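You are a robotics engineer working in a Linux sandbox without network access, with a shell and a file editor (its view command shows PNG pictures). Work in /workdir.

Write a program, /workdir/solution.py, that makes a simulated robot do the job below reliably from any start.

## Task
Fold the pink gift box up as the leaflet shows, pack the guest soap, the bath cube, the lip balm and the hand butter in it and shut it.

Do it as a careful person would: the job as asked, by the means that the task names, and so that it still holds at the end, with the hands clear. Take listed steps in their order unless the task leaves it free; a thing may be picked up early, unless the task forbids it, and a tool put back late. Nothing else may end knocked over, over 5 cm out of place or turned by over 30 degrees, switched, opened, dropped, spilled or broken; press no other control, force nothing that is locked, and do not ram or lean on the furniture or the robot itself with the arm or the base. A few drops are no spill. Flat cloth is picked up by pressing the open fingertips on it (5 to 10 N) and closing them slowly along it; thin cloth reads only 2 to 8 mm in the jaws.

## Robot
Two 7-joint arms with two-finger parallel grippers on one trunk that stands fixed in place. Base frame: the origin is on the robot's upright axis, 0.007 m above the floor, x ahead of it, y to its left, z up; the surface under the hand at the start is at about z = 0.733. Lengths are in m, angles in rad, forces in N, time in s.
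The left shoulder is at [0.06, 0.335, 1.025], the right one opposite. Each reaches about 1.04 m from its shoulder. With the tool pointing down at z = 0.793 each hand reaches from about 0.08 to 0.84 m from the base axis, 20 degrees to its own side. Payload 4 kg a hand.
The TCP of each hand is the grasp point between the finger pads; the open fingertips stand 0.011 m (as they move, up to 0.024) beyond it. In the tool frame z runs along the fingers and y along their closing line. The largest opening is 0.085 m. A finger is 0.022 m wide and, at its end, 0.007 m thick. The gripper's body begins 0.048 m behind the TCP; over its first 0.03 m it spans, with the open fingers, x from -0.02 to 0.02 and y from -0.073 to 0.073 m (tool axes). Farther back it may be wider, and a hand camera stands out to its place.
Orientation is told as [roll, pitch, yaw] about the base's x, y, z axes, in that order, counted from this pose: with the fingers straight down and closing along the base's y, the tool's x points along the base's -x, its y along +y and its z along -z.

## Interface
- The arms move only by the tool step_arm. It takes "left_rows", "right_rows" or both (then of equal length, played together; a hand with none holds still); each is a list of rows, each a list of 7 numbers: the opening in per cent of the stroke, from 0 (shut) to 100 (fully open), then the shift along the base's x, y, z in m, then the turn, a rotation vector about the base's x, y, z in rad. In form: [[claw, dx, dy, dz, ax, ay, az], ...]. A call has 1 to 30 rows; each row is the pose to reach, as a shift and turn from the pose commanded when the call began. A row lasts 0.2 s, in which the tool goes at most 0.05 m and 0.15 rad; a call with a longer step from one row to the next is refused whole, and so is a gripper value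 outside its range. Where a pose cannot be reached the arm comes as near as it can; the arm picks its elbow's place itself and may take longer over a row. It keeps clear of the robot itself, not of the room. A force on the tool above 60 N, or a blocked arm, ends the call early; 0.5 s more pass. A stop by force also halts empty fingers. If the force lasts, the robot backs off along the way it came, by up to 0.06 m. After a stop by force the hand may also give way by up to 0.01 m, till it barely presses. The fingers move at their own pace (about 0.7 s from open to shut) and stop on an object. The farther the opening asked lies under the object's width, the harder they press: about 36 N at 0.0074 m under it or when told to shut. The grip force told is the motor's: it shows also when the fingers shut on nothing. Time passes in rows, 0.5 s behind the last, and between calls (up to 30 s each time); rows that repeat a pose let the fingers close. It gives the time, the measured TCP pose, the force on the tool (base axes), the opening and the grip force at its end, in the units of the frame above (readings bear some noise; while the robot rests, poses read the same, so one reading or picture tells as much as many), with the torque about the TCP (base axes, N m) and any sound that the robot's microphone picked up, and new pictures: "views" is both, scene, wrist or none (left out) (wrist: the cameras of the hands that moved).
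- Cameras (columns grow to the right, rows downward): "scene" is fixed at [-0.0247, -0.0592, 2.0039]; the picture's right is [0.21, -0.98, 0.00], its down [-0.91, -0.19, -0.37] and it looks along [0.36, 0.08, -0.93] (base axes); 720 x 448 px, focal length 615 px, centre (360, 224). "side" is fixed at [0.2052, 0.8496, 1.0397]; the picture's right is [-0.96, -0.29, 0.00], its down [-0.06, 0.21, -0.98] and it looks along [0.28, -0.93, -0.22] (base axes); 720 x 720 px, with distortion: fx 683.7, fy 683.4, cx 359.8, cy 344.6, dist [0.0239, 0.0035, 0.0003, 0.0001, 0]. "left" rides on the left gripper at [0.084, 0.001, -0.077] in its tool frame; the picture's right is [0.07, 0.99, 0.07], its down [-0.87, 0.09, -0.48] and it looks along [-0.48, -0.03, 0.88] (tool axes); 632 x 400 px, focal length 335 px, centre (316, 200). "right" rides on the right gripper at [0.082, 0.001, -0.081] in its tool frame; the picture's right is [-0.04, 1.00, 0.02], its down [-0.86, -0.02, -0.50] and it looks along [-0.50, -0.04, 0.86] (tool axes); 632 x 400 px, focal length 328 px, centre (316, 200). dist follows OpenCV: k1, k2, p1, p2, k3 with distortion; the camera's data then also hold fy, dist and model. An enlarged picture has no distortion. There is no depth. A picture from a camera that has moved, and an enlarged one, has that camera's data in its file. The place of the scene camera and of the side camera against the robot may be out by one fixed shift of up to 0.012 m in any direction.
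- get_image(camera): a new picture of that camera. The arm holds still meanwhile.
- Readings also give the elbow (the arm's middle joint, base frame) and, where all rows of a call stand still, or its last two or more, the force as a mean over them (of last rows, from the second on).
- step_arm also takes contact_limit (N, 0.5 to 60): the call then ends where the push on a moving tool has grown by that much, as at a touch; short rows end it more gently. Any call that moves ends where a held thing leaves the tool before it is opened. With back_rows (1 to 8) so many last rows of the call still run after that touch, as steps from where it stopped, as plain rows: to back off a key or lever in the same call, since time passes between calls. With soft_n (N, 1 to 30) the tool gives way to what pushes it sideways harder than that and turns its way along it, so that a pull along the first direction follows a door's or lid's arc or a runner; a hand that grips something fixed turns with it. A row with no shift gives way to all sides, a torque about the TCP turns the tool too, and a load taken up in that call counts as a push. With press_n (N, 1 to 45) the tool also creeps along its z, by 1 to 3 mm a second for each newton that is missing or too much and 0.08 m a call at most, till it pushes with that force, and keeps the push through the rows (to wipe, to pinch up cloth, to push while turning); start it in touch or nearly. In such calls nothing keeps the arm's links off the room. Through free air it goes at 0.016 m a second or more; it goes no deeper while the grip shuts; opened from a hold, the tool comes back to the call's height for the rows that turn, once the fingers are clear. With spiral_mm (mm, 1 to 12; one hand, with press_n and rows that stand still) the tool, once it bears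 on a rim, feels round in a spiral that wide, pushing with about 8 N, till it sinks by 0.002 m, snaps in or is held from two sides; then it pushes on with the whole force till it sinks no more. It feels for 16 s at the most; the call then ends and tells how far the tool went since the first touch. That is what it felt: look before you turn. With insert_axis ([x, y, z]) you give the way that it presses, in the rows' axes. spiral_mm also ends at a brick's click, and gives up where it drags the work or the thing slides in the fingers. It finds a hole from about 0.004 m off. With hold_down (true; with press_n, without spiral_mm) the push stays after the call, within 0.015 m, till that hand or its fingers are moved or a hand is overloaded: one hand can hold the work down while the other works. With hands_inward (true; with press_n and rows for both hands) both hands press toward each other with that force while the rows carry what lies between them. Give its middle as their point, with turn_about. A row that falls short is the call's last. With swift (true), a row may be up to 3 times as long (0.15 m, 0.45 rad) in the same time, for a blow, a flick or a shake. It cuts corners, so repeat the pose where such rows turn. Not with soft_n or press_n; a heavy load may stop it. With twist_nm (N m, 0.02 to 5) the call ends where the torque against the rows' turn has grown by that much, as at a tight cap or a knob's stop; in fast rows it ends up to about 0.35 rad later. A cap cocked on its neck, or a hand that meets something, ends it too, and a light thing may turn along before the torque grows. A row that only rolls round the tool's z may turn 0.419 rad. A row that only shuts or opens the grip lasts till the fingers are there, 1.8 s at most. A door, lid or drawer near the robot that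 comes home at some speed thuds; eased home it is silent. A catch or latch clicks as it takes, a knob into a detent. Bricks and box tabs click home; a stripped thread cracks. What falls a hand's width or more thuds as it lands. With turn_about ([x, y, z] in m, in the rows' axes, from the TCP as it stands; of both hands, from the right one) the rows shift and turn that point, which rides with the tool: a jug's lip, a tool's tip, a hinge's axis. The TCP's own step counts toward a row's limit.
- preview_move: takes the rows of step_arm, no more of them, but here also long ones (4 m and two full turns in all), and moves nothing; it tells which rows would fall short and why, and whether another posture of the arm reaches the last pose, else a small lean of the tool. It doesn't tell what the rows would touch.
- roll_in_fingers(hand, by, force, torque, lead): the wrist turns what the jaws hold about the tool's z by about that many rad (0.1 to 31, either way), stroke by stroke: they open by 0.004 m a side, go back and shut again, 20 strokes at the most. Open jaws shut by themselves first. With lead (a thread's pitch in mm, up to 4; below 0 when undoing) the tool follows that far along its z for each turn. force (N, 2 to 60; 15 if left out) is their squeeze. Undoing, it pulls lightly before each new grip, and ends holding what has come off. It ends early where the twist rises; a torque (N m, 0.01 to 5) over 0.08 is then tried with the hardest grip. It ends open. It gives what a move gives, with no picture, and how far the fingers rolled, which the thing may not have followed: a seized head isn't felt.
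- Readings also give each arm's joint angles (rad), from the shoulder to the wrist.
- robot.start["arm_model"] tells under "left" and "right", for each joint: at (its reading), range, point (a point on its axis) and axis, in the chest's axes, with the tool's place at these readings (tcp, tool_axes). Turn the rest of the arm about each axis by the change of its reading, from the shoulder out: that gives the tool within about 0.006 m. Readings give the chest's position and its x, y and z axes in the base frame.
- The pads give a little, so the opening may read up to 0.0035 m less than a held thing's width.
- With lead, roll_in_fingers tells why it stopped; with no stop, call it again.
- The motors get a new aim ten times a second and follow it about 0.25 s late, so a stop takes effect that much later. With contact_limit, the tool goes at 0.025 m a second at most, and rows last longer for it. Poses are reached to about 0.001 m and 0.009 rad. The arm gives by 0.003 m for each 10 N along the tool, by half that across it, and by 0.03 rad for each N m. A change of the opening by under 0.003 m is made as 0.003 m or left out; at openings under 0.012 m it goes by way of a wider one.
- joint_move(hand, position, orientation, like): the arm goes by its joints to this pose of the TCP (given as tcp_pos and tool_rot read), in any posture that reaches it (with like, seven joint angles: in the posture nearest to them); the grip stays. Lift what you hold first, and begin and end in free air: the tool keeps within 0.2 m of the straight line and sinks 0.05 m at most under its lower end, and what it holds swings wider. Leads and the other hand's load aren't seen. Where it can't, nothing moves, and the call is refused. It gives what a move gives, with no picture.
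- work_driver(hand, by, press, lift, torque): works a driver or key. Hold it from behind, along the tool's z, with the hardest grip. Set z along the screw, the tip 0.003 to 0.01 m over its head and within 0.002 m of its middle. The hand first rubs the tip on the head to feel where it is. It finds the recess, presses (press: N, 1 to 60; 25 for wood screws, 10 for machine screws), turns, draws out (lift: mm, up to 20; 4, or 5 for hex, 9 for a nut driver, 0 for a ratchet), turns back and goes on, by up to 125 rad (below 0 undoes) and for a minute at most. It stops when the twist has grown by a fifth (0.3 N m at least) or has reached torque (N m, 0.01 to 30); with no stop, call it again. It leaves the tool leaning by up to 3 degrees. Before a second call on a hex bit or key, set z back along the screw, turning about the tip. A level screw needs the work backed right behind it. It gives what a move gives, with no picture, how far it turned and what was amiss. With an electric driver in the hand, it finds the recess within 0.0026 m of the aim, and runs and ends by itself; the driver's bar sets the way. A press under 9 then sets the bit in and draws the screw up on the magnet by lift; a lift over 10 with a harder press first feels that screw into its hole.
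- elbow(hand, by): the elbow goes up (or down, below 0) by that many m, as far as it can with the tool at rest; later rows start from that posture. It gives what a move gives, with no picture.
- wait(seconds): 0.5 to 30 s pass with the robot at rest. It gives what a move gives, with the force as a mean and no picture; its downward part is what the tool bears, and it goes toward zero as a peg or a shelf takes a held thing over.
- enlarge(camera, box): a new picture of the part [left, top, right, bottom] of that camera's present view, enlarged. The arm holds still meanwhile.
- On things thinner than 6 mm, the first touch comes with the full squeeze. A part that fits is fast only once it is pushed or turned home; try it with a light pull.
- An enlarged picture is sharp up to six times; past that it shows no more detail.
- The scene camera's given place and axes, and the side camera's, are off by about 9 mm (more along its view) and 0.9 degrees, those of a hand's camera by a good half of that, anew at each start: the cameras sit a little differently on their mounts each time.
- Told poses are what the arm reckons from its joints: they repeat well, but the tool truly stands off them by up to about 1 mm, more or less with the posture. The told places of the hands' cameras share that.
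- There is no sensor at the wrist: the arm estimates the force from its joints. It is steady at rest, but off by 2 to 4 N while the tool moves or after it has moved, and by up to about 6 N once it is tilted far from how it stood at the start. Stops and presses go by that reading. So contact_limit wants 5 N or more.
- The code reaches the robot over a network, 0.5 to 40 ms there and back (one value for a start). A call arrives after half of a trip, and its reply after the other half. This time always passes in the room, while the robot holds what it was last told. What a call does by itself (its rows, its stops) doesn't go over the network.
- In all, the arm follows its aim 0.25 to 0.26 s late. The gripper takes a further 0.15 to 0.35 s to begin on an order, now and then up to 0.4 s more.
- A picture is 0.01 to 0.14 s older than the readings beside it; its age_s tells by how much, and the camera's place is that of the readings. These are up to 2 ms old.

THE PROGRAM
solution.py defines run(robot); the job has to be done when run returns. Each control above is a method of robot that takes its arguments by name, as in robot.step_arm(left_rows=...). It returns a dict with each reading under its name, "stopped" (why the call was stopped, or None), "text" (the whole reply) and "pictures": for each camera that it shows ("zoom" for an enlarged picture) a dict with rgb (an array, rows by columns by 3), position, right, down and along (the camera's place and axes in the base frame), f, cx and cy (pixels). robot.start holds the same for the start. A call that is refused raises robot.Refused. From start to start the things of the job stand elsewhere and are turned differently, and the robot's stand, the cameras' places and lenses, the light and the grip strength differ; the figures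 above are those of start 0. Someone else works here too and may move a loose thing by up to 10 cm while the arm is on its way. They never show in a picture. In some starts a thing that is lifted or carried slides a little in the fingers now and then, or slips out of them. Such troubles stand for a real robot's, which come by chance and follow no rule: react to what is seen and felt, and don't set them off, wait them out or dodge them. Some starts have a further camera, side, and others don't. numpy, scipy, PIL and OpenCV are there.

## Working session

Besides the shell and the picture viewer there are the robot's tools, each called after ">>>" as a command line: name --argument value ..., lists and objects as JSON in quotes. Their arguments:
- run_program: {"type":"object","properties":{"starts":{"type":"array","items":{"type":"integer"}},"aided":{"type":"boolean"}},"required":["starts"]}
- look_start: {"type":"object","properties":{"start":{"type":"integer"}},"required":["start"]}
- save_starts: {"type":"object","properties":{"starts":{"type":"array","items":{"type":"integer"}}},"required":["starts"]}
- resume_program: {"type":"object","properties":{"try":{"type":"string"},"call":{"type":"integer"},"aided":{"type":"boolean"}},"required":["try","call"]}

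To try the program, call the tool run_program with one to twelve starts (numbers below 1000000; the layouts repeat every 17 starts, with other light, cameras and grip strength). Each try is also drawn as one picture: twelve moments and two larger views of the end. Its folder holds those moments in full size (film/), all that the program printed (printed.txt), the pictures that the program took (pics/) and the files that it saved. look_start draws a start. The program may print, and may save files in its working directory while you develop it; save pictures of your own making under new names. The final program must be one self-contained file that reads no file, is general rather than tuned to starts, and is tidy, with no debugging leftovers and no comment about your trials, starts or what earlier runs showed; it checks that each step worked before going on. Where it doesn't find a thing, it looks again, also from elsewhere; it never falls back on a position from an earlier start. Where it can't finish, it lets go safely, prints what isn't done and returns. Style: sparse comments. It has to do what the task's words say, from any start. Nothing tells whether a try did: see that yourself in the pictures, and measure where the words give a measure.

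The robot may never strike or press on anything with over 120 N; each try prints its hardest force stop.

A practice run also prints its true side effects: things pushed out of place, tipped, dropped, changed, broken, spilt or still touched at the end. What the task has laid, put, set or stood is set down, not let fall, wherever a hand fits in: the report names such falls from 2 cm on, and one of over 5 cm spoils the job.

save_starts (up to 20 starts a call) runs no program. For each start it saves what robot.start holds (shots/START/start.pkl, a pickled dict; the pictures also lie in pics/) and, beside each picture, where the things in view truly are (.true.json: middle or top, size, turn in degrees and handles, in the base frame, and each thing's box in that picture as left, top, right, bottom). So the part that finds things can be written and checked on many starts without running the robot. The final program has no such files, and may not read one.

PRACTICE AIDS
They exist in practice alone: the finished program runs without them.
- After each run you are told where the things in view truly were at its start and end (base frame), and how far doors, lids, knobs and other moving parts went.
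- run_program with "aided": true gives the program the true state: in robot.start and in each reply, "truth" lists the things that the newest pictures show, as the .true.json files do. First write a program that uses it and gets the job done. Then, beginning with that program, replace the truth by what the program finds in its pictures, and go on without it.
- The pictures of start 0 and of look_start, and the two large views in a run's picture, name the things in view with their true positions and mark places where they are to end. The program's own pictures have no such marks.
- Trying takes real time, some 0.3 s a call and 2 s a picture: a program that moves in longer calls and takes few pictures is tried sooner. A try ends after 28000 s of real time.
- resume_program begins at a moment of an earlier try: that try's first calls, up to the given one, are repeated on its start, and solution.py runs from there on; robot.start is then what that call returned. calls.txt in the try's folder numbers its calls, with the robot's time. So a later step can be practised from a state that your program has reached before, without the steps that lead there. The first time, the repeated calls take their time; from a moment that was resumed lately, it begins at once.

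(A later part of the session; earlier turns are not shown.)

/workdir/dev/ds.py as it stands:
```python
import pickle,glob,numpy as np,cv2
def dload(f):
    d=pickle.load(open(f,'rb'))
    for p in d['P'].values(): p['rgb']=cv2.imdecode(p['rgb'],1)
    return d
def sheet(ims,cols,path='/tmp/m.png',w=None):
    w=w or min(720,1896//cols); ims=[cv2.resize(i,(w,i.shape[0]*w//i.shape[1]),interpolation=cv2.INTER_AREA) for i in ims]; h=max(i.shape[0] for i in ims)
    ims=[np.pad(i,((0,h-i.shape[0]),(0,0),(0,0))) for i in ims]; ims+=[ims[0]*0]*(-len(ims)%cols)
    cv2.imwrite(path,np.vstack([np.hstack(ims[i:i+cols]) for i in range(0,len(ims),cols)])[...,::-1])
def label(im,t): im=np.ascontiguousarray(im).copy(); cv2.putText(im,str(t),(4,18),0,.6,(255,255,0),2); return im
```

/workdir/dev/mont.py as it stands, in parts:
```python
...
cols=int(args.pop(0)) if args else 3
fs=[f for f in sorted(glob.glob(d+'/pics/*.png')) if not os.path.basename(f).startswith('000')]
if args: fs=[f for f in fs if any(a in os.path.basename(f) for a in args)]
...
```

View /tmp/m.png

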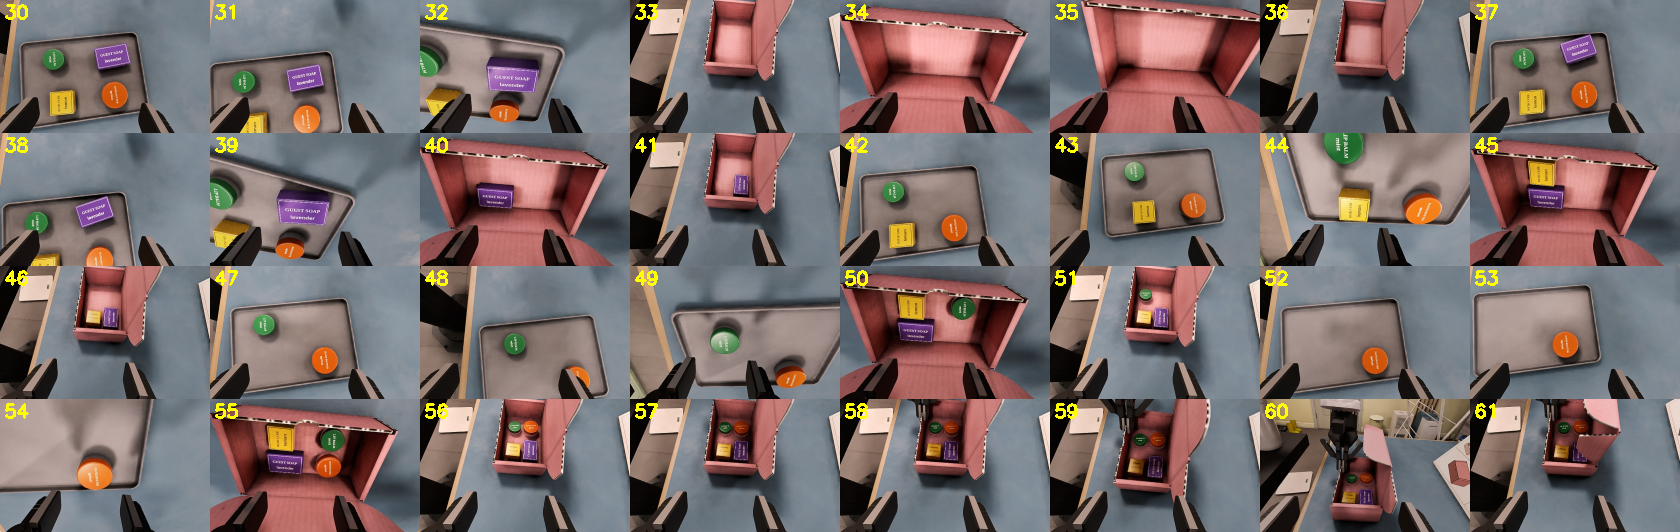

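>>> run_program --starts '[410,411,412,413,414,415,416]'

```text
start 410: the program ran to its end; ended at 698 s after 465 calls; force stops 0; side effects: none; picture: runs/061_start410/film.png
truly, at the start (base frame, m): pink gift box middle [0.387, 0.213, 0.742], turned -94.0 degrees; guest soap middle [0.431, -0.135, 0.756], turned 8.0 degrees; pink gift box inside top [0.391, 0.213, 0.744], turned -94.0 degrees; bath cube middle [0.343, -0.202, 0.756], turned 123.0 degrees; lip balm middle [0.336, -0.135, 0.754], turned -86.0 degrees; hand butter middle [0.441, -0.213, 0.755], turned -3.0 degrees; pink gift box back wall middle [0.47, 0.207, 0.742], turned to -0.0 degrees (shut 90.0, open 0.0); pink gift box lid middle [0.551, 0.202, 0.742], turned to -0.0 degrees (shut 90.0, open 0.0); pink gift box left back ear middle [0.476, 0.318, 0.742], turned to 0.0 degrees (shut 90.0, open 0.0); pink gift box left lid wing middle [0.559, 0.302, 0.742], turned to 0.0 degrees (shut 90.0, open 0.0); pink gift box right back ear middle [0.461, 0.097, 0.742], turned to 0.0 degrees (shut 90.0, open 0.0); pink gift box right lid wing middle [0.545, 0.101, 0.742], turned to 0.0 degrees (shut 90.0, open 0.0); pink gift box tuck flap middle [0.629, 0.196, 0.742], turned to -0.0 degrees (shut 90.0, open 0.0); pink gift box left outer wall middle [0.396, 0.333, 0.742], turned to -0.0 degrees (shut 90.0, open 0.0); gift tray middle [0.383, -0.168, 0.747], turned -86.0 degrees; pink gift box left wall top middle [0.398, 0.365, 0.742], turned to 0.0 degrees (shut 90.0, open 0.0)
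truly, at the end (base frame, m): pink gift box middle [0.447, 0.109, 0.742], turned -89.0 degrees; guest soap middle [0.47, 0.076, 0.755], turned 90.0 degrees; pink gift box inside top [0.451, 0.109, 0.744], turned -89.0 degrees; bath cube middle [0.426, 0.073, 0.755], turned -180.0 degrees; lip balm middle [0.426, 0.145, 0.753], turned -3.0 degrees; hand butter middle [0.468, 0.145, 0.754], turned 83.0 degrees; pink gift box left wall top middle [0.445, 0.196, 0.8], turned to 93.0 degrees (shut 90.0, open 0.0); pink gift box right wall top middle [0.449, 0.021, 0.8], turned to 89.9 degrees (shut 90.0, open 0.0); pink gift box left outer wall middle [0.444, 0.2, 0.772], turned to 89.5 degrees (shut 90.0, open 0.0); pink gift box right outer wall middle [0.449, 0.018, 0.772], turned to 89.5 degrees (shut 90.0, open 0.0); pink gift box left front ear middle [0.414, 0.195, 0.77], turned to 89.5 degrees (shut 90.0, open 0.0); pink gift box left inner wall middle [0.445, 0.192, 0.772], turned to 86.3 degrees (shut 90.0, open 0.0); pink gift box right front ear middle [0.418, 0.02, 0.77], turned to 89.5 degrees (shut 90.0, open 0.0); pink gift box right inner wall middle [0.449, 0.025, 0.772], turned to 89.4 degrees (shut 90.0, open 0.0); pink gift box left lid wing middle [0.446, 0.186, 0.777], turned to 94.6 degrees (shut 90.0, open 0.0); pink gift box right lid wing middle [0.449, 0.03, 0.777], turned to 93.5 degrees (shut 90.0, open 0.0)
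truly, parts that move: pink gift box back wall turns from 90 (shut) to 0 (open) degrees: -0 at the start, -0 to 148.4 on the way, 91.1 at the end; pink gift box lid turns from 90 (shut) to 0 (open) degrees: -0 at the start, -1.6 to 91.4 on the way, 91.3 at the end; pink gift box left back ear turns from 90 (shut) to 0 (open) degrees: 0 at the start, -27.8 to 154.8 on the way, 89.5 at the end; pink gift box left lid wing turns from 90 (shut) to 0 (open) degrees: 0 at the start, 0 to 160.4 on the way, 94.6 at the end; pink gift box right back ear turns from 90 (shut) to 0 (open) degrees: 0 at the start, -27.8 to 156.6 on the way, 89.5 at the end; pink gift box right lid wing turns from 90 (shut) to 0 (open) degrees: 0 at the start, -14 to 162 on the way, 93.5 at the end; pink gift box tuck flap turns from 90 (shut) to 0 (open) degrees: -0 at the start, -0 to 122.7 on the way, 88.2 at the end; pink gift box left outer wall turns from 90 (shut) to 0 (open) degrees: -0 at the start, -0.1 to 90.5 on the way, 89.5 at the end
The box is folded, packed and shut.

start 411: the program ran to its end; ended at 723 s after 486 calls; force stops 0; side effects: none; picture: runs/061_start411/film.png
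truly, at the start (base frame, m): pink gift box middle [0.373, 0.164, 0.744], turned -39.0 degrees; guest soap middle [0.397, -0.187, 0.757], turned -8.0 degrees; pink gift box inside top [0.376, 0.167, 0.746], turned -39.0 degrees; bath cube middle [0.281, -0.23, 0.758], turned -108.0 degrees; lip balm middle [0.302, -0.16, 0.756], turned -102.0 degrees; hand butter middle [0.378, -0.253, 0.758], turned -102.0 degrees; pink gift box right outer wall middle [0.467, 0.089, 0.744], turned to -0.0 degrees (shut 90.0, open 0.0); pink gift box right wall top middle [0.492, 0.068, 0.744], turned to 0.0 degrees (shut 90.0, open 0.0); pink gift box right front ear middle [0.408, 0.031, 0.744], turned to -0.0 degrees (shut 90.0, open 0.0); pink gift box right inner wall middle [0.517, 0.048, 0.744], turned to 0.0 degrees (shut 90.0, open 0.0); pink gift box right back ear middle [0.511, 0.158, 0.744], turned to 0.0 degrees (shut 90.0, open 0.0); pink gift box front wall middle [0.321, 0.1, 0.744], turned to 0.0 degrees (shut 90.0, open 0.0); gift tray middle [0.34, -0.206, 0.749], turned -102.0 degrees; pink gift box back wall middle [0.426, 0.229, 0.744], turned to -0.0 degrees (shut 90.0, open 0.0); pink gift box right lid wing middle [0.555, 0.229, 0.744], turned to 0.0 degrees (shut 90.0, open 0.0); leaflet middle [0.749, 0.03, 0.876], turned -98.0 degrees
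truly, at the end (base frame, m): pink gift box middle [0.448, 0.109, 0.744], turned -90.0 degrees; guest soap middle [0.472, 0.075, 0.756], turned 89.0 degrees; pink gift box inside top [0.452, 0.109, 0.746], turned -90.0 degrees; bath cube middle [0.428, 0.072, 0.757], turned -1.0 degrees; lip balm middle [0.43, 0.145, 0.755], turned -21.0 degrees; hand butter middle [0.471, 0.145, 0.756], turned -21.0 degrees; pink gift box right wall top middle [0.449, 0.021, 0.803], turned to 85.4 degrees (shut 90.0, open 0.0); pink gift box left wall top middle [0.448, 0.196, 0.802], turned to 92.8 degrees (shut 90.0, open 0.0); pink gift box right outer wall middle [0.449, 0.018, 0.774], turned to 89.5 degrees (shut 90.0, open 0.0); pink gift box left outer wall middle [0.448, 0.2, 0.774], turned to 89.5 degrees (shut 90.0, open 0.0); pink gift box left front ear middle [0.417, 0.196, 0.772], turned to 89.5 degrees (shut 90.0, open 0.0); pink gift box right inner wall middle [0.449, 0.025, 0.775], turned to 93.9 degrees (shut 90.0, open 0.0); pink gift box right front ear middle [0.418, 0.021, 0.772], turned to 89.5 degrees (shut 90.0, open 0.0); pink gift box left inner wall middle [0.448, 0.193, 0.774], turned to 86.5 degrees (shut 90.0, open 0.0); pink gift box left lid wing middle [0.449, 0.187, 0.779], turned to 91.9 degrees (shut 90.0, open 0.0); pink gift box right lid wing middle [0.449, 0.031, 0.779], turned to 94.4 degrees (shut 90.0, open 0.0)
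truly, parts that move: pink gift box right outer wall turns from 90 (shut) to 0 (open) degrees: -0 at the start, -0 to 90.5 on the way, 89.5 at the end; pink gift box right wall top turns from 90 (shut) to 0 (open) degrees: 0 at the start, 0 to 98.9 on the way, 85.4 at the end; pink gift box right front ear turns from 90 (shut) to 0 (open) degrees: -0 at the start, -27.9 to 158.5 on the way, 89.5 at the end; pink gift box right inner wall turns from 90 (shut) to 0 (open) degrees: 0 at the start, 0 to 109.1 on the way, 93.9 at the end; pink gift box right back ear turns from 90 (shut) to 0 (open) degrees: 0 at the start, -28.2 to 156.9 on the way, 89.5 at the end; pink gift box front wall turns from 90 (shut) to 0 (open) degrees: 0 at the start, 0 to 146.4 on the way, 89.3 at the end; pink gift box back wall turns from 90 (shut) to 0 (open) degrees: -0 at the start, -0 to 149.1 on the way, 91.1 at the end; pink gift box right lid wing turns from 90 (shut) to 0 (open) degrees: 0 at the start, -11.7 to 161.9 on the way, 94.4 at the end
The box is folded, packed and shut.

start 412: the program ran to its end; ended at 691 s after 465 calls; force stops 0; side effects: none; picture: runs/061_start412/film.png
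truly, at the start (base frame, m): pink gift box middle [0.412, 0.23, 0.741], turned -106.0 degrees; guest soap middle [0.471, -0.077, 0.753], turned 24.0 degrees; pink gift box inside top [0.415, 0.229, 0.742], turned -106.0 degrees; bath cube middle [0.381, -0.171, 0.753], turned -55.0 degrees; lip balm middle [0.384, -0.102, 0.752], turned -70.0 degrees; hand butter middle [0.49, -0.141, 0.754], turned -70.0 degrees; gift tray middle [0.436, -0.121, 0.745], turned -70.0 degrees; pink gift box back wall middle [0.492, 0.208, 0.741], turned to -0.0 degrees (shut 90.0, open 0.0); pink gift box lid middle [0.57, 0.186, 0.741], turned to -0.0 degrees (shut 90.0, open 0.0); pink gift box right back ear middle [0.46, 0.101, 0.741], turned to 0.0 degrees (shut 90.0, open 0.0); pink gift box right lid wing middle [0.543, 0.089, 0.741], turned to 0.0 degrees (shut 90.0, open 0.0); pink gift box left back ear middle [0.52, 0.315, 0.741], turned to 0.0 degrees (shut 90.0, open 0.0); pink gift box left lid wing middle [0.598, 0.283, 0.741], turned to 0.0 degrees (shut 90.0, open 0.0); pink gift box tuck flap middle [0.645, 0.165, 0.741], turned to -0.0 degrees (shut 90.0, open 0.0); pink gift box right outer wall middle [0.379, 0.115, 0.741], turned to -0.0 degrees (shut 90.0, open 0.0); pink gift box left outer wall middle [0.444, 0.346, 0.741], turned to -0.0 degrees (shut 90.0, open 0.0)
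truly, at the end (base frame, m): pink gift box middle [0.446, 0.11, 0.741], turned -89.0 degrees; guest soap middle [0.469, 0.076, 0.752], turned 90.0 degrees; pink gift box inside top [0.45, 0.11, 0.742], turned -89.0 degrees; bath cube middle [0.426, 0.072, 0.753], turned 0.0 degrees; lip balm middle [0.425, 0.147, 0.752], turned 11.0 degrees; hand butter middle [0.468, 0.146, 0.753], turned 14.0 degrees; pink gift box left wall top middle [0.445, 0.197, 0.798], turned to 92.8 degrees (shut 90.0, open 0.0); pink gift box right wall top middle [0.447, 0.022, 0.799], turned to 89.4 degrees (shut 90.0, open 0.0); gift tray middle [0.441, -0.116, 0.745], turned -70.0 degrees; pink gift box left outer wall middle [0.445, 0.201, 0.77], turned to 89.5 degrees (shut 90.0, open 0.0); pink gift box right outer wall middle [0.447, 0.019, 0.77], turned to 89.5 degrees (shut 90.0, open 0.0); pink gift box left front ear middle [0.414, 0.197, 0.769], turned to 89.5 degrees (shut 90.0, open 0.0); pink gift box right inner wall middle [0.447, 0.026, 0.77], turned to 89.9 degrees (shut 90.0, open 0.0); pink gift box left inner wall middle [0.445, 0.193, 0.77], turned to 86.4 degrees (shut 90.0, open 0.0); pink gift box right front ear middle [0.416, 0.022, 0.769], turned to 89.5 degrees (shut 90.0, open 0.0); pink gift box left lid wing middle [0.446, 0.188, 0.775], turned to 94.0 degrees (shut 90.0, open 0.0)
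truly, parts that move: pink gift box back wall turns from 90 (shut) to 0 (open) degrees: -0 at the start, -0 to 152.3 on the way, 91.1 at the end; pink gift box lid turns from 90 (shut) to 0 (open) degrees: -0 at the start, -1.7 to 91.4 on the way, 91.3 at the end; pink gift box right back ear turns from 90 (shut) to 0 (open) degrees: 0 at the start, -44.2 to 157.1 on the way, 89.5 at the end; pink gift box right lid wing turns from 90 (shut) to 0 (open) degrees: 0 at the start, -17.4 to 165.2 on the way, 96.3 at the end; pink gift box left back ear turns from 90 (shut) to 0 (open) degrees: 0 at the start, -44.2 to 154.8 on the way, 89.5 at the end; pink gift box left lid wing turns from 90 (shut) to 0 (open) degrees: 0 at the start, 0 to 159.2 on the way, 94 at the end; pink gift box tuck flap turns from 90 (shut) to 0 (open) degrees: -0 at the start, -0 to 121 on the way, 88.2 at the end; pink gift box right outer wall turns from 90 (shut) to 0 (open) degrees: -0 at the start, -0 to 90.5 on the way, 89.5 at the end
The box is folded, packed and shut.

start 413: the program ran to its end; ended at 707 s after 476 calls; force stops 0; side effects: none; picture: runs/061_start413/film.png
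truly, at the start (base frame, m): pink gift box middle [0.489, 0.091, 0.741], turned -42.0 degrees; guest soap middle [0.477, -0.267, 0.753], turned 9.0 degrees; pink gift box inside top [0.492, 0.094, 0.742], turned -42.0 degrees; bath cube middle [0.376, -0.354, 0.754], turned -150.0 degrees; lip balm middle [0.379, -0.269, 0.753], turned -85.0 degrees; hand butter middle [0.492, -0.328, 0.755], turned 161.0 degrees; gift tray middle [0.428, -0.301, 0.745], turned -85.0 degrees; pink gift box back wall middle [0.545, 0.153, 0.741], turned to -0.0 degrees (shut 90.0, open 0.0); pink gift box right back ear middle [0.626, 0.078, 0.741], turned to 0.0 degrees (shut 90.0, open 0.0); pink gift box right outer wall middle [0.579, 0.011, 0.741], turned to -0.0 degrees (shut 90.0, open 0.0); pink gift box front wall middle [0.434, 0.029, 0.741], turned to 0.0 degrees (shut 90.0, open 0.0); pink gift box right wall top middle [0.603, -0.01, 0.741], turned to 0.0 degrees (shut 90.0, open 0.0); pink gift box lid middle [0.599, 0.214, 0.741], turned to -0.0 degrees (shut 90.0, open 0.0); pink gift box right front ear middle [0.518, -0.044, 0.741], turned to -0.0 degrees (shut 90.0, open 0.0); pink gift box right lid wing middle [0.674, 0.147, 0.741], turned to 0.0 degrees (shut 90.0, open 0.0); pink gift box left back ear middle [0.461, 0.226, 0.741], turned to 0.0 degrees (shut 90.0, open 0.0)
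truly, at the end (base frame, m): pink gift box middle [0.447, 0.108, 0.741], turned -90.0 degrees; guest soap middle [0.47, 0.076, 0.752], turned 89.0 degrees; pink gift box inside top [0.451, 0.108, 0.742], turned -90.0 degrees; bath cube middle [0.426, 0.073, 0.753], turned -91.0 degrees; lip balm middle [0.428, 0.146, 0.752], turned -7.0 degrees; hand butter middle [0.471, 0.145, 0.754], turned -119.0 degrees; pink gift box right wall top middle [0.447, 0.021, 0.799], turned to 83.9 degrees (shut 90.0, open 0.0); pink gift box left wall top middle [0.446, 0.196, 0.799], turned to 92.7 degrees (shut 90.0, open 0.0); pink gift box right outer wall middle [0.447, 0.017, 0.77], turned to 89.5 degrees (shut 90.0, open 0.0); pink gift box left outer wall middle [0.446, 0.199, 0.77], turned to 89.5 degrees (shut 90.0, open 0.0); pink gift box right inner wall middle [0.447, 0.024, 0.771], turned to 95.4 degrees (shut 90.0, open 0.0); pink gift box right front ear middle [0.417, 0.02, 0.769], turned to 89.5 degrees (shut 90.0, open 0.0); pink gift box left front ear middle [0.416, 0.196, 0.769], turned to 89.5 degrees (shut 90.0, open 0.0); pink gift box left inner wall middle [0.446, 0.192, 0.77], turned to 86.6 degrees (shut 90.0, open 0.0); pink gift box right lid wing middle [0.448, 0.031, 0.775], turned to 95.3 degrees (shut 90.0, open 0.0); pink gift box left lid wing middle [0.447, 0.186, 0.775], turned to 95.3 degrees (shut 90.0, open 0.0)
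truly, parts that move: pink gift box back wall turns from 90 (shut) to 0 (open) degrees: -0 at the start, -0 to 149.9 on the way, 91.1 at the end; pink gift box right back ear turns from 90 (shut) to 0 (open) degrees: 0 at the start, -32.1 to 157 on the way, 89.5 at the end; pink gift box right outer wall turns from 90 (shut) to 0 (open) degrees: -0 at the start, -0 to 90.5 on the way, 89.5 at the end; pink gift box front wall turns from 90 (shut) to 0 (open) degrees: 0 at the start, 0 to 146.6 on the way, 89.3 at the end; pink gift box right wall top turns from 90 (shut) to 0 (open) degrees: 0 at the start, 0 to 94.6 on the way, 83.9 at the end; pink gift box lid turns from 90 (shut) to 0 (open) degrees: -0 at the start, -1.6 to 91.3 on the way, 91.3 at the end; pink gift box right front ear turns from 90 (shut) to 0 (open) degrees: -0 at the start, -27.9 to 158 on the way, 89.5 at the end; pink gift box right lid wing turns from 90 (shut) to 0 (open) degrees: 0 at the start, -17.3 to 165.2 on the way, 95.3 at the end
The box is folded, packed and shut.

start 414: the program ran to its end; ended at 710 s after 473 calls; force stops 0; side effects: none; picture: runs/061_start414/film.png
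truly, at the start (base frame, m): pink gift box middle [0.412, 0.363, 0.749], turned -58.0 degrees; guest soap middle [0.44, -0.006, 0.762], turned 6.0 degrees; pink gift box inside top [0.415, 0.365, 0.751], turned -58.0 degrees; bath cube middle [0.345, -0.067, 0.764], turned -94.0 degrees; lip balm middle [0.347, -0.004, 0.761], turned -88.0 degrees; hand butter middle [0.437, -0.066, 0.763], turned -88.0 degrees; gift tray middle [0.392, -0.034, 0.754], turned -88.0 degrees; pink gift box right outer wall middle [0.476, 0.261, 0.749], turned to -0.0 degrees (shut 90.0, open 0.0); pink gift box front wall middle [0.342, 0.319, 0.749], turned to 0.0 degrees (shut 90.0, open 0.0); pink gift box back wall middle [0.482, 0.407, 0.749], turned to -0.0 degrees (shut 90.0, open 0.0); pink gift box right front ear middle [0.402, 0.225, 0.749], turned to -0.0 degrees (shut 90.0, open 0.0); pink gift box right back ear middle [0.54, 0.312, 0.749], turned to 0.0 degrees (shut 90.0, open 0.0); pink gift box right wall top middle [0.493, 0.234, 0.749], turned to 0.0 degrees (shut 90.0, open 0.0); pink gift box right inner wall middle [0.51, 0.207, 0.749], turned to 0.0 degrees (shut 90.0, open 0.0); pink gift box left outer wall middle [0.348, 0.465, 0.749], turned to -0.0 degrees (shut 90.0, open 0.0); pink gift box lid middle [0.551, 0.45, 0.749], turned to -0.0 degrees (shut 90.0, open 0.0)
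truly, at the end (base frame, m): pink gift box middle [0.446, 0.175, 0.749], turned -89.0 degrees; guest soap middle [0.471, 0.142, 0.76], turned 90.0 degrees; pink gift box inside top [0.45, 0.175, 0.751], turned -89.0 degrees; bath cube middle [0.426, 0.138, 0.762], turned 0.0 degrees; lip balm middle [0.427, 0.211, 0.76], turned -7.0 degrees; hand butter middle [0.469, 0.212, 0.762], turned -6.0 degrees; pink gift box left wall top middle [0.445, 0.263, 0.807], turned to 93.6 degrees (shut 90.0, open 0.0); pink gift box right wall top middle [0.447, 0.087, 0.807], turned to 87.6 degrees (shut 90.0, open 0.0); gift tray middle [0.392, -0.034, 0.754], turned -88.0 degrees; pink gift box left outer wall middle [0.445, 0.266, 0.778], turned to 89.5 degrees (shut 90.0, open 0.0); pink gift box right outer wall middle [0.447, 0.084, 0.778], turned to 89.5 degrees (shut 90.0, open 0.0); pink gift box left front ear middle [0.414, 0.262, 0.777], turned to 89.5 degrees (shut 90.0, open 0.0); pink gift box left inner wall middle [0.445, 0.259, 0.778], turned to 85.7 degrees (shut 90.0, open 0.0); pink gift box right inner wall middle [0.447, 0.091, 0.779], turned to 91.7 degrees (shut 90.0, open 0.0); pink gift box right front ear middle [0.417, 0.087, 0.777], turned to 89.5 degrees (shut 90.0, open 0.0); pink gift box left lid wing middle [0.446, 0.252, 0.784], turned to 95.3 degrees (shut 90.0, open 0.0)
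truly, parts that move: pink gift box right outer wall turns from 90 (shut) to 0 (open) degrees: -0 at the start, -0 to 90.4 on the way, 89.5 at the end; pink gift box front wall turns from 90 (shut) to 0 (open) degrees: 0 at the start, 0 to 146.7 on the way, 89.2 at the end; pink gift box back wall turns from 90 (shut) to 0 (open) degrees: -0 at the start, -0 to 152.2 on the way, 91.2 at the end; pink gift box right front ear turns from 90 (shut) to 0 (open) degrees: -0 at the start, -27.9 to 156.8 on the way, 89.5 at the end; pink gift box right back ear turns from 90 (shut) to 0 (open) degrees: 0 at the start, -42.5 to 158.1 on the way, 89.5 at the end; pink gift box right wall top turns from 90 (shut) to 0 (open) degrees: 0 at the start, 0 to 97.2 on the way, 87.6 at the end; pink gift box right inner wall turns from 90 (shut) to 0 (open) degrees: 0 at the start, 0 to 102.4 on the way, 91.7 at the end; pink gift box left outer wall turns from 90 (shut) to 0 (open) degrees: -0 at the start, -0.1 to 90.4 on the way, 89.5 at the end
The box is folded, packed and shut.

start 415: the program ran to its end; ended at 703 s after 465 calls; force stops 0; side effects: none; picture: runs/061_start415/film.png
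truly, at the start (base frame, m): pink gift box middle [0.441, 0.19, 0.735], turned -94.0 degrees; guest soap middle [0.48, -0.123, 0.747], turned 8.0 degrees; pink gift box inside top [0.445, 0.189, 0.736], turned -94.0 degrees; bath cube middle [0.388, -0.188, 0.748], turned -92.0 degrees; lip balm middle [0.388, -0.123, 0.747], turned -86.0 degrees; hand butter middle [0.479, -0.184, 0.749], turned -86.0 degrees; gift tray middle [0.434, -0.153, 0.74], turned -86.0 degrees; pink gift box front wall middle [0.358, 0.195, 0.735], turned to 0.0 degrees (shut 90.0, open 0.0); pink gift box back wall middle [0.524, 0.184, 0.735], turned to -0.0 degrees (shut 90.0, open 0.0); pink gift box right outer wall middle [0.433, 0.07, 0.735], turned to -0.0 degrees (shut 90.0, open 0.0); pink gift box right front ear middle [0.353, 0.084, 0.735], turned to -0.0 degrees (shut 90.0, open 0.0); pink gift box right back ear middle [0.515, 0.074, 0.735], turned to 0.0 degrees (shut 90.0, open 0.0); pink gift box right wall top middle [0.431, 0.037, 0.735], turned to 0.0 degrees (shut 90.0, open 0.0); pink gift box left outer wall middle [0.448, 0.309, 0.735], turned to -0.0 degrees (shut 90.0, open 0.0); pink gift box left front ear middle [0.366, 0.305, 0.735], turned to -0.0 degrees (shut 90.0, open 0.0); pink gift box left back ear middle [0.529, 0.295, 0.735], turned to 0.0 degrees (shut 90.0, open 0.0)
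truly, at the end (base frame, m): pink gift box middle [0.447, 0.112, 0.735], turned -88.0 degrees; guest soap middle [0.469, 0.08, 0.746], turned 91.0 degrees; pink gift box inside top [0.451, 0.113, 0.736], turned -88.0 degrees; bath cube middle [0.426, 0.077, 0.747], turned 1.0 degrees; lip balm middle [0.425, 0.148, 0.745], turned -8.0 degrees; hand butter middle [0.468, 0.151, 0.747], turned -8.0 degrees; pink gift box left wall top middle [0.444, 0.2, 0.793], turned to 86.8 degrees (shut 90.0, open 0.0); pink gift box right wall top middle [0.45, 0.025, 0.793], turned to 90.1 degrees (shut 90.0, open 0.0); pink gift box left outer wall middle [0.444, 0.203, 0.764], turned to 89.5 degrees (shut 90.0, open 0.0); pink gift box right outer wall middle [0.45, 0.021, 0.764], turned to 89.5 degrees (shut 90.0, open 0.0); pink gift box left front ear middle [0.413, 0.199, 0.763], turned to 89.5 degrees (shut 90.0, open 0.0); pink gift box left inner wall middle [0.444, 0.196, 0.765], turned to 92.4 degrees (shut 90.0, open 0.0); pink gift box right front ear middle [0.419, 0.024, 0.763], turned to 89.5 degrees (shut 90.0, open 0.0); pink gift box right inner wall middle [0.449, 0.029, 0.764], turned to 89.2 degrees (shut 90.0, open 0.0); pink gift box left lid wing middle [0.445, 0.19, 0.77], turned to 94.6 degrees (shut 90.0, open 0.0); pink gift box right lid wing middle [0.45, 0.035, 0.77], turned to 95.7 degrees (shut 90.0, open 0.0)
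truly, parts that move: pink gift box front wall turns from 90 (shut) to 0 (open) degrees: 0 at the start, 0 to 146.7 on the way, 89.2 at the end; pink gift box back wall turns from 90 (shut) to 0 (open) degrees: -0 at the start, -0 to 150.6 on the way, 91.1 at the end; pink gift box right outer wall turns from 90 (shut) to 0 (open) degrees: -0 at the start, -0 to 90.5 on the way, 89.5 at the end; pink gift box right front ear turns from 90 (shut) to 0 (open) degrees: -0 at the start, -27.9 to 156.4 on the way, 89.5 at the end; pink gift box right back ear turns from 90 (shut) to 0 (open) degrees: 0 at the start, -34.8 to 158.6 on the way, 89.5 at the end; pink gift box right wall top turns from 90 (shut) to 0 (open) degrees: 0 at the start, 0 to 98 on the way, 90.1 at the end; pink gift box left outer wall turns from 90 (shut) to 0 (open) degrees: -0 at the start, -0.1 to 90.4 on the way, 89.5 at the end; pink gift box left front ear turns from 90 (shut) to 0 (open) degrees: -0 at the start, -27.9 to 159.4 on the way, 89.5 at the end
The box is folded, packed and shut.

start 416: the program ran to its end; ended at 710 s after 478 calls; force stops 0; side effects: none; picture: runs/061_start416/film.png
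truly, at the start (base frame, m): pink gift box middle [0.416, 0.238, 0.751], turned -68.0 degrees; guest soap middle [0.511, -0.062, 0.763], turned 7.0 degrees; pink gift box inside top [0.42, 0.24, 0.752], turned -68.0 degrees; bath cube middle [0.419, -0.13, 0.765], turned -93.0 degrees; lip balm middle [0.42, -0.061, 0.762], turned -87.0 degrees; hand butter middle [0.51, -0.127, 0.764], turned -87.0 degrees; pink gift box back wall middle [0.493, 0.27, 0.751], turned to -0.0 degrees (shut 90.0, open 0.0); pink gift box right back ear middle [0.534, 0.166, 0.751], turned to 0.0 degrees (shut 90.0, open 0.0); gift tray middle [0.465, -0.093, 0.755], turned -87.0 degrees; pink gift box right outer wall middle [0.462, 0.127, 0.751], turned to -0.0 degrees (shut 90.0, open 0.0); pink gift box lid middle [0.568, 0.3, 0.751], turned to -0.0 degrees (shut 90.0, open 0.0); pink gift box right lid wing middle [0.607, 0.207, 0.751], turned to 0.0 degrees (shut 90.0, open 0.0); pink gift box right wall top middle [0.474, 0.097, 0.751], turned to 0.0 degrees (shut 90.0, open 0.0); pink gift box left back ear middle [0.45, 0.372, 0.751], turned to 0.0 degrees (shut 90.0, open 0.0); pink gift box front wall middle [0.34, 0.207, 0.751], turned to 0.0 degrees (shut 90.0, open 0.0); pink gift box right inner wall middle [0.486, 0.068, 0.751], turned to 0.0 degrees (shut 90.0, open 0.0)
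truly, at the end (base frame, m): pink gift box middle [0.448, 0.12, 0.751], turned -89.0 degrees; guest soap middle [0.472, 0.089, 0.762], turned 91.0 degrees; pink gift box inside top [0.452, 0.12, 0.752], turned -89.0 degrees; bath cube middle [0.426, 0.083, 0.764], turned 0.0 degrees; lip balm middle [0.428, 0.156, 0.761], turned -8.0 degrees; hand butter middle [0.47, 0.157, 0.763], turned -8.0 degrees; pink gift box right wall top middle [0.449, 0.033, 0.809], turned to 89.3 degrees (shut 90.0, open 0.0); pink gift box left wall top middle [0.446, 0.208, 0.809], turned to 88.6 degrees (shut 90.0, open 0.0); gift tray middle [0.465, -0.093, 0.755], turned -87.0 degrees; pink gift box right outer wall middle [0.449, 0.029, 0.78], turned to 89.5 degrees (shut 90.0, open 0.0); pink gift box left outer wall middle [0.446, 0.211, 0.78], turned to 89.5 degrees (shut 90.0, open 0.0); pink gift box right front ear middle [0.418, 0.032, 0.779], turned to 89.5 degrees (shut 90.0, open 0.0); pink gift box right inner wall middle [0.449, 0.036, 0.78], turned to 89.9 degrees (shut 90.0, open 0.0); pink gift box left front ear middle [0.415, 0.207, 0.779], turned to 89.5 degrees (shut 90.0, open 0.0); pink gift box left inner wall middle [0.446, 0.204, 0.78], turned to 90.7 degrees (shut 90.0, open 0.0); pink gift box right lid wing middle [0.45, 0.043, 0.786], turned to 95.8 degrees (shut 90.0, open 0.0)
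truly, parts that move: pink gift box back wall turns from 90 (shut) to 0 (open) degrees: -0 at the start, -0 to 152.8 on the way, 91.1 at the end; pink gift box right back ear turns from 90 (shut) to 0 (open) degrees: 0 at the start, -46 to 157.5 on the way, 89.5 at the end; pink gift box right outer wall turns from 90 (shut) to 0 (open) degrees: -0 at the start, -0 to 90.5 on the way, 89.5 at the end; pink gift box lid turns from 90 (shut) to 0 (open) degrees: -0 at the start, -2.1 to 91.4 on the way, 91.3 at the end; pink gift box right lid wing turns from 90 (shut) to 0 (open) degrees: 0 at the start, -14.8 to 164.6 on the way, 95.8 at the end; pink gift box right wall top turns from 90 (shut) to 0 (open) degrees: 0 at the start, -0.1 to 98.6 on the way, 89.3 at the end; pink gift box left back ear turns from 90 (shut) to 0 (open) degrees: 0 at the start, -46 to 156.2 on the way, 89.5 at the end; pink gift box front wall turns from 90 (shut) to 0 (open) degrees: 0 at the start, 0 to 146.4 on the way, 89.3 at the end
The box is folded, packed and shut.
```

```bash
cd /workdir/dev && md5sum ../solution.py ../runs/06[01]*/solution.py | cut -c1-32 | uniq -c; python3 - <<'E'
from ds import *
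import json
ims=[]
for r in sorted(glob.glob('../runs/06[01]*')):
    F=sorted(glob.glob(r+'/pics/*right.png'))
    seq=''.join(f.rsplit('_',1)[1][0] for f in sorted(glob.glob(r+'/pics/*.png'))).replace('lr','B').replace('rl','P')
    print(r[-3:],len(F),seq)
    if '061' in r: ims.append(label(cv2.imread(F[-1])[...,::-1],r[-3:]))
ims+=[label(cv2.imread(f)[...,::-1],'412 '+f.split('_')[-1]) for f in sorted(glob.glob('../runs/061_start412/film/*.png'))[:3]]
sheet(ims,5,w=360)
E
```

```text
     18 5f760e72ca7c027f83d23b0d4e63786d
400 66 BssBsBsBsBsBslBrBBBBBBBBBBBBBBsBBBBBBBBrrrPBrrrPBrrrrrrPBrrrPBBBBBBBBBBBBBB
401 63 BssBsBsBsBsBslBrBBBBBBBBBBBBBBsBBBBBBBBrrrPBrrrPBrrrPBrrrPBBBBBBBBBBBBBB
402 63 BssBsBsBsBsBslBrBBBBBBBBBBBBBBBBBBBBBBrrrPBrrrPBrrrPBrrrPBBBBBBBBBsBBBBB
403 63 BssBsBsBsBsBslBrBBBBBBBBBBBBBBBBBBBBBBrrrPBrrrPBrrrPBrrrPBBBBBBBBBBBBBB
404 70 BssBsBsBsBsBslBrBBBBBBBBBBBBBBBBBBBBBBrrrBrBlBrrrPBrrrPBrrrPBrrrPBBBBBBBBBBBBBB
405 64 BssBsBsBsBsBsBslBrBBBBBBBBBBBBBBBBBBBBBBrrrPBrrrPBrrrPBrrrPBBBBBBBBBBBBBB
406 63 BssBsBsBsBsBslBrBBBBBBBBBBBBBBBBBBBBBBrrrPBrrrPBrrrPBrrrPBBBBBBBBBBBBBB
407 64 BssBsBsBsBsBslBrBBBBBBBBBBBBBBBBBBBBBBrrrPBrrrPBrrrPBrsrsrrPBBBBBBBBBBBBBB
408 63 BssBsBsBsBsBslBrBBBBBBBBBBBBBBBBBBBBBBrrrPBrrrPBrrrPBrrrPBBBBBBBBBBBBBB
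409 63 BssBsBsBsBsBslBrBBBBBBBBBBBBBBBBBBBBBBrrrPBrrrPBrrrPBrrrPBBBBBBBBBBBBBB
410 63 BssBsBsBsBsBslBrBBBBBBBBBBBBBBBBBBBBBBrrrPBrrrPBrrrPBrrrPBBBBBBBBBBBBBB
411 64 BssBsBsBBsBsBslBrBBBBBBBBBBBBBBBBBBBBBBrrrPBrrrPBrrrPBrrrPBBBBBBBBBBBBBB
412 63 BssBsBsBsBsBslBrBBBBBBBBBBBBBBBBBBBBBBrrrPBrrrPBrrrPBrrrPBBBBBBBBBBBBBB
413 65 BssBsBsBsBsBslBrBBBBBBBBBBBBBBBBBBBBBBrrrPBrsrrPBrrrPBrsrsrsrrPBBBBBBBBBBBBBB
414 63 BssBsBsBsBsBslBrBBBBBBBBBBBBBBBBBBBBBBrrrPBrrrPBrrrPBrrrPBBBBBBBBBBBBBB
415 63 BssBsBsBsBsBslBrBBBBBBBBBBBBBBBBBBBBBBrrrPBrrrPBrrrPBrrrPBBBBBBBBBBBBBB
416 66 BssBsBsBsBsBslBrBBBBBBBBBBBBBBBBBBBBBBrrrPBrrrrrrPBrrrPBrrrPBBBBBBBBBBBBBB
```

View /tmp/m.png

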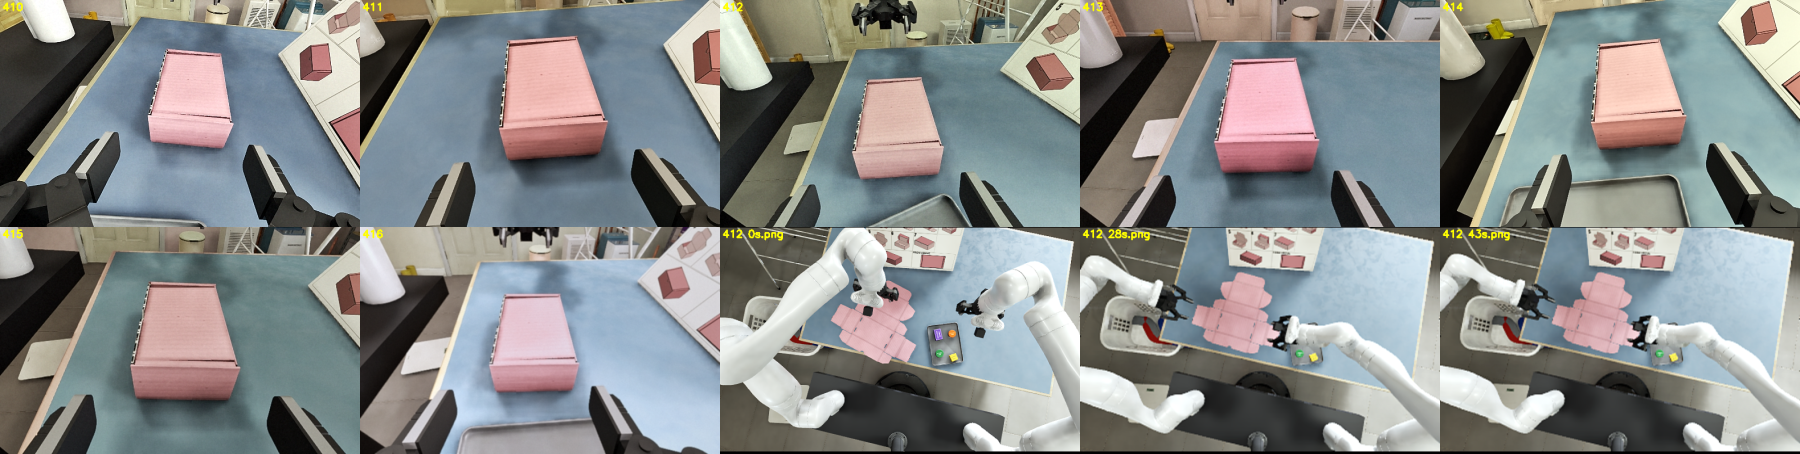

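```bash
cd /workdir/dev && cat > g18.py <<'E'
from ds import *
ims=[]
for r,idx in (('060_start407',(45,46,47,48)),('061_start413',(35,36,45,46,47,48,49,50))):
    F=sorted(glob.glob(f'../runs/{r}/pics/*right.png'))
    ims+=[label(cv2.imread(F[i])[...,::-1],f'{r[-3:]} {i} '+F[i].split('/')[-1]) for i in idx]
sheet(ims,4,w=400)
E
python3 g18.py; cat $(ls ../runs/061_start413/pics/*right.json | sed -n 46p) | tr -d ' \n' | cut -c1-500
```

```text
{"position":[0.4656,-0.2126,0.9649],"right":[0.9993,-0.0328,-0.019],"down":[-0.0343,-0.9959,-0.0843],"along":[-0.0161,0.0849,-0.9963],"f":370.8,"cx":316.0,"cy":200.0,"age_s":0.041}
```

View /tmp/m.png

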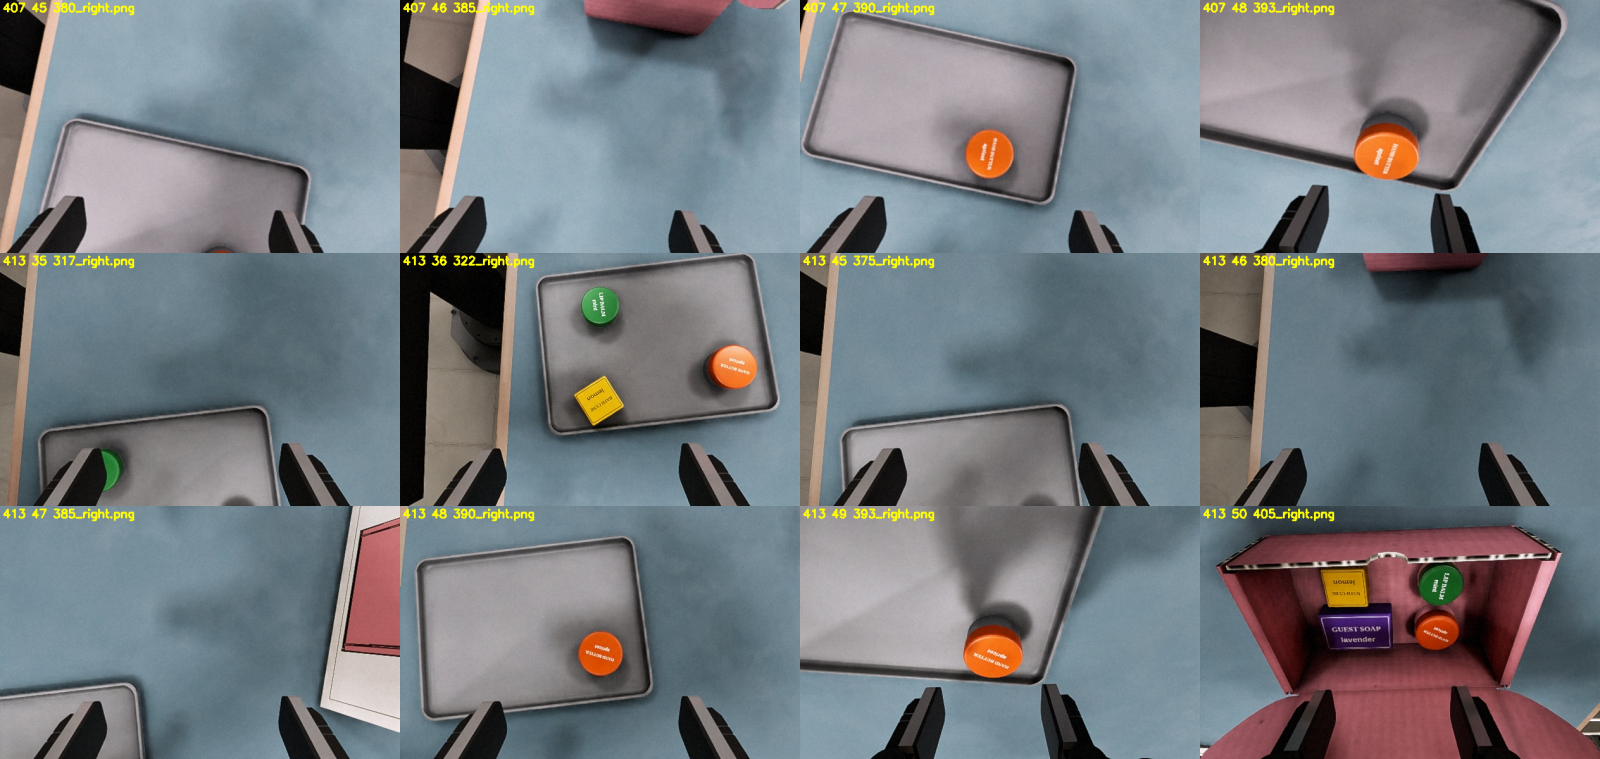

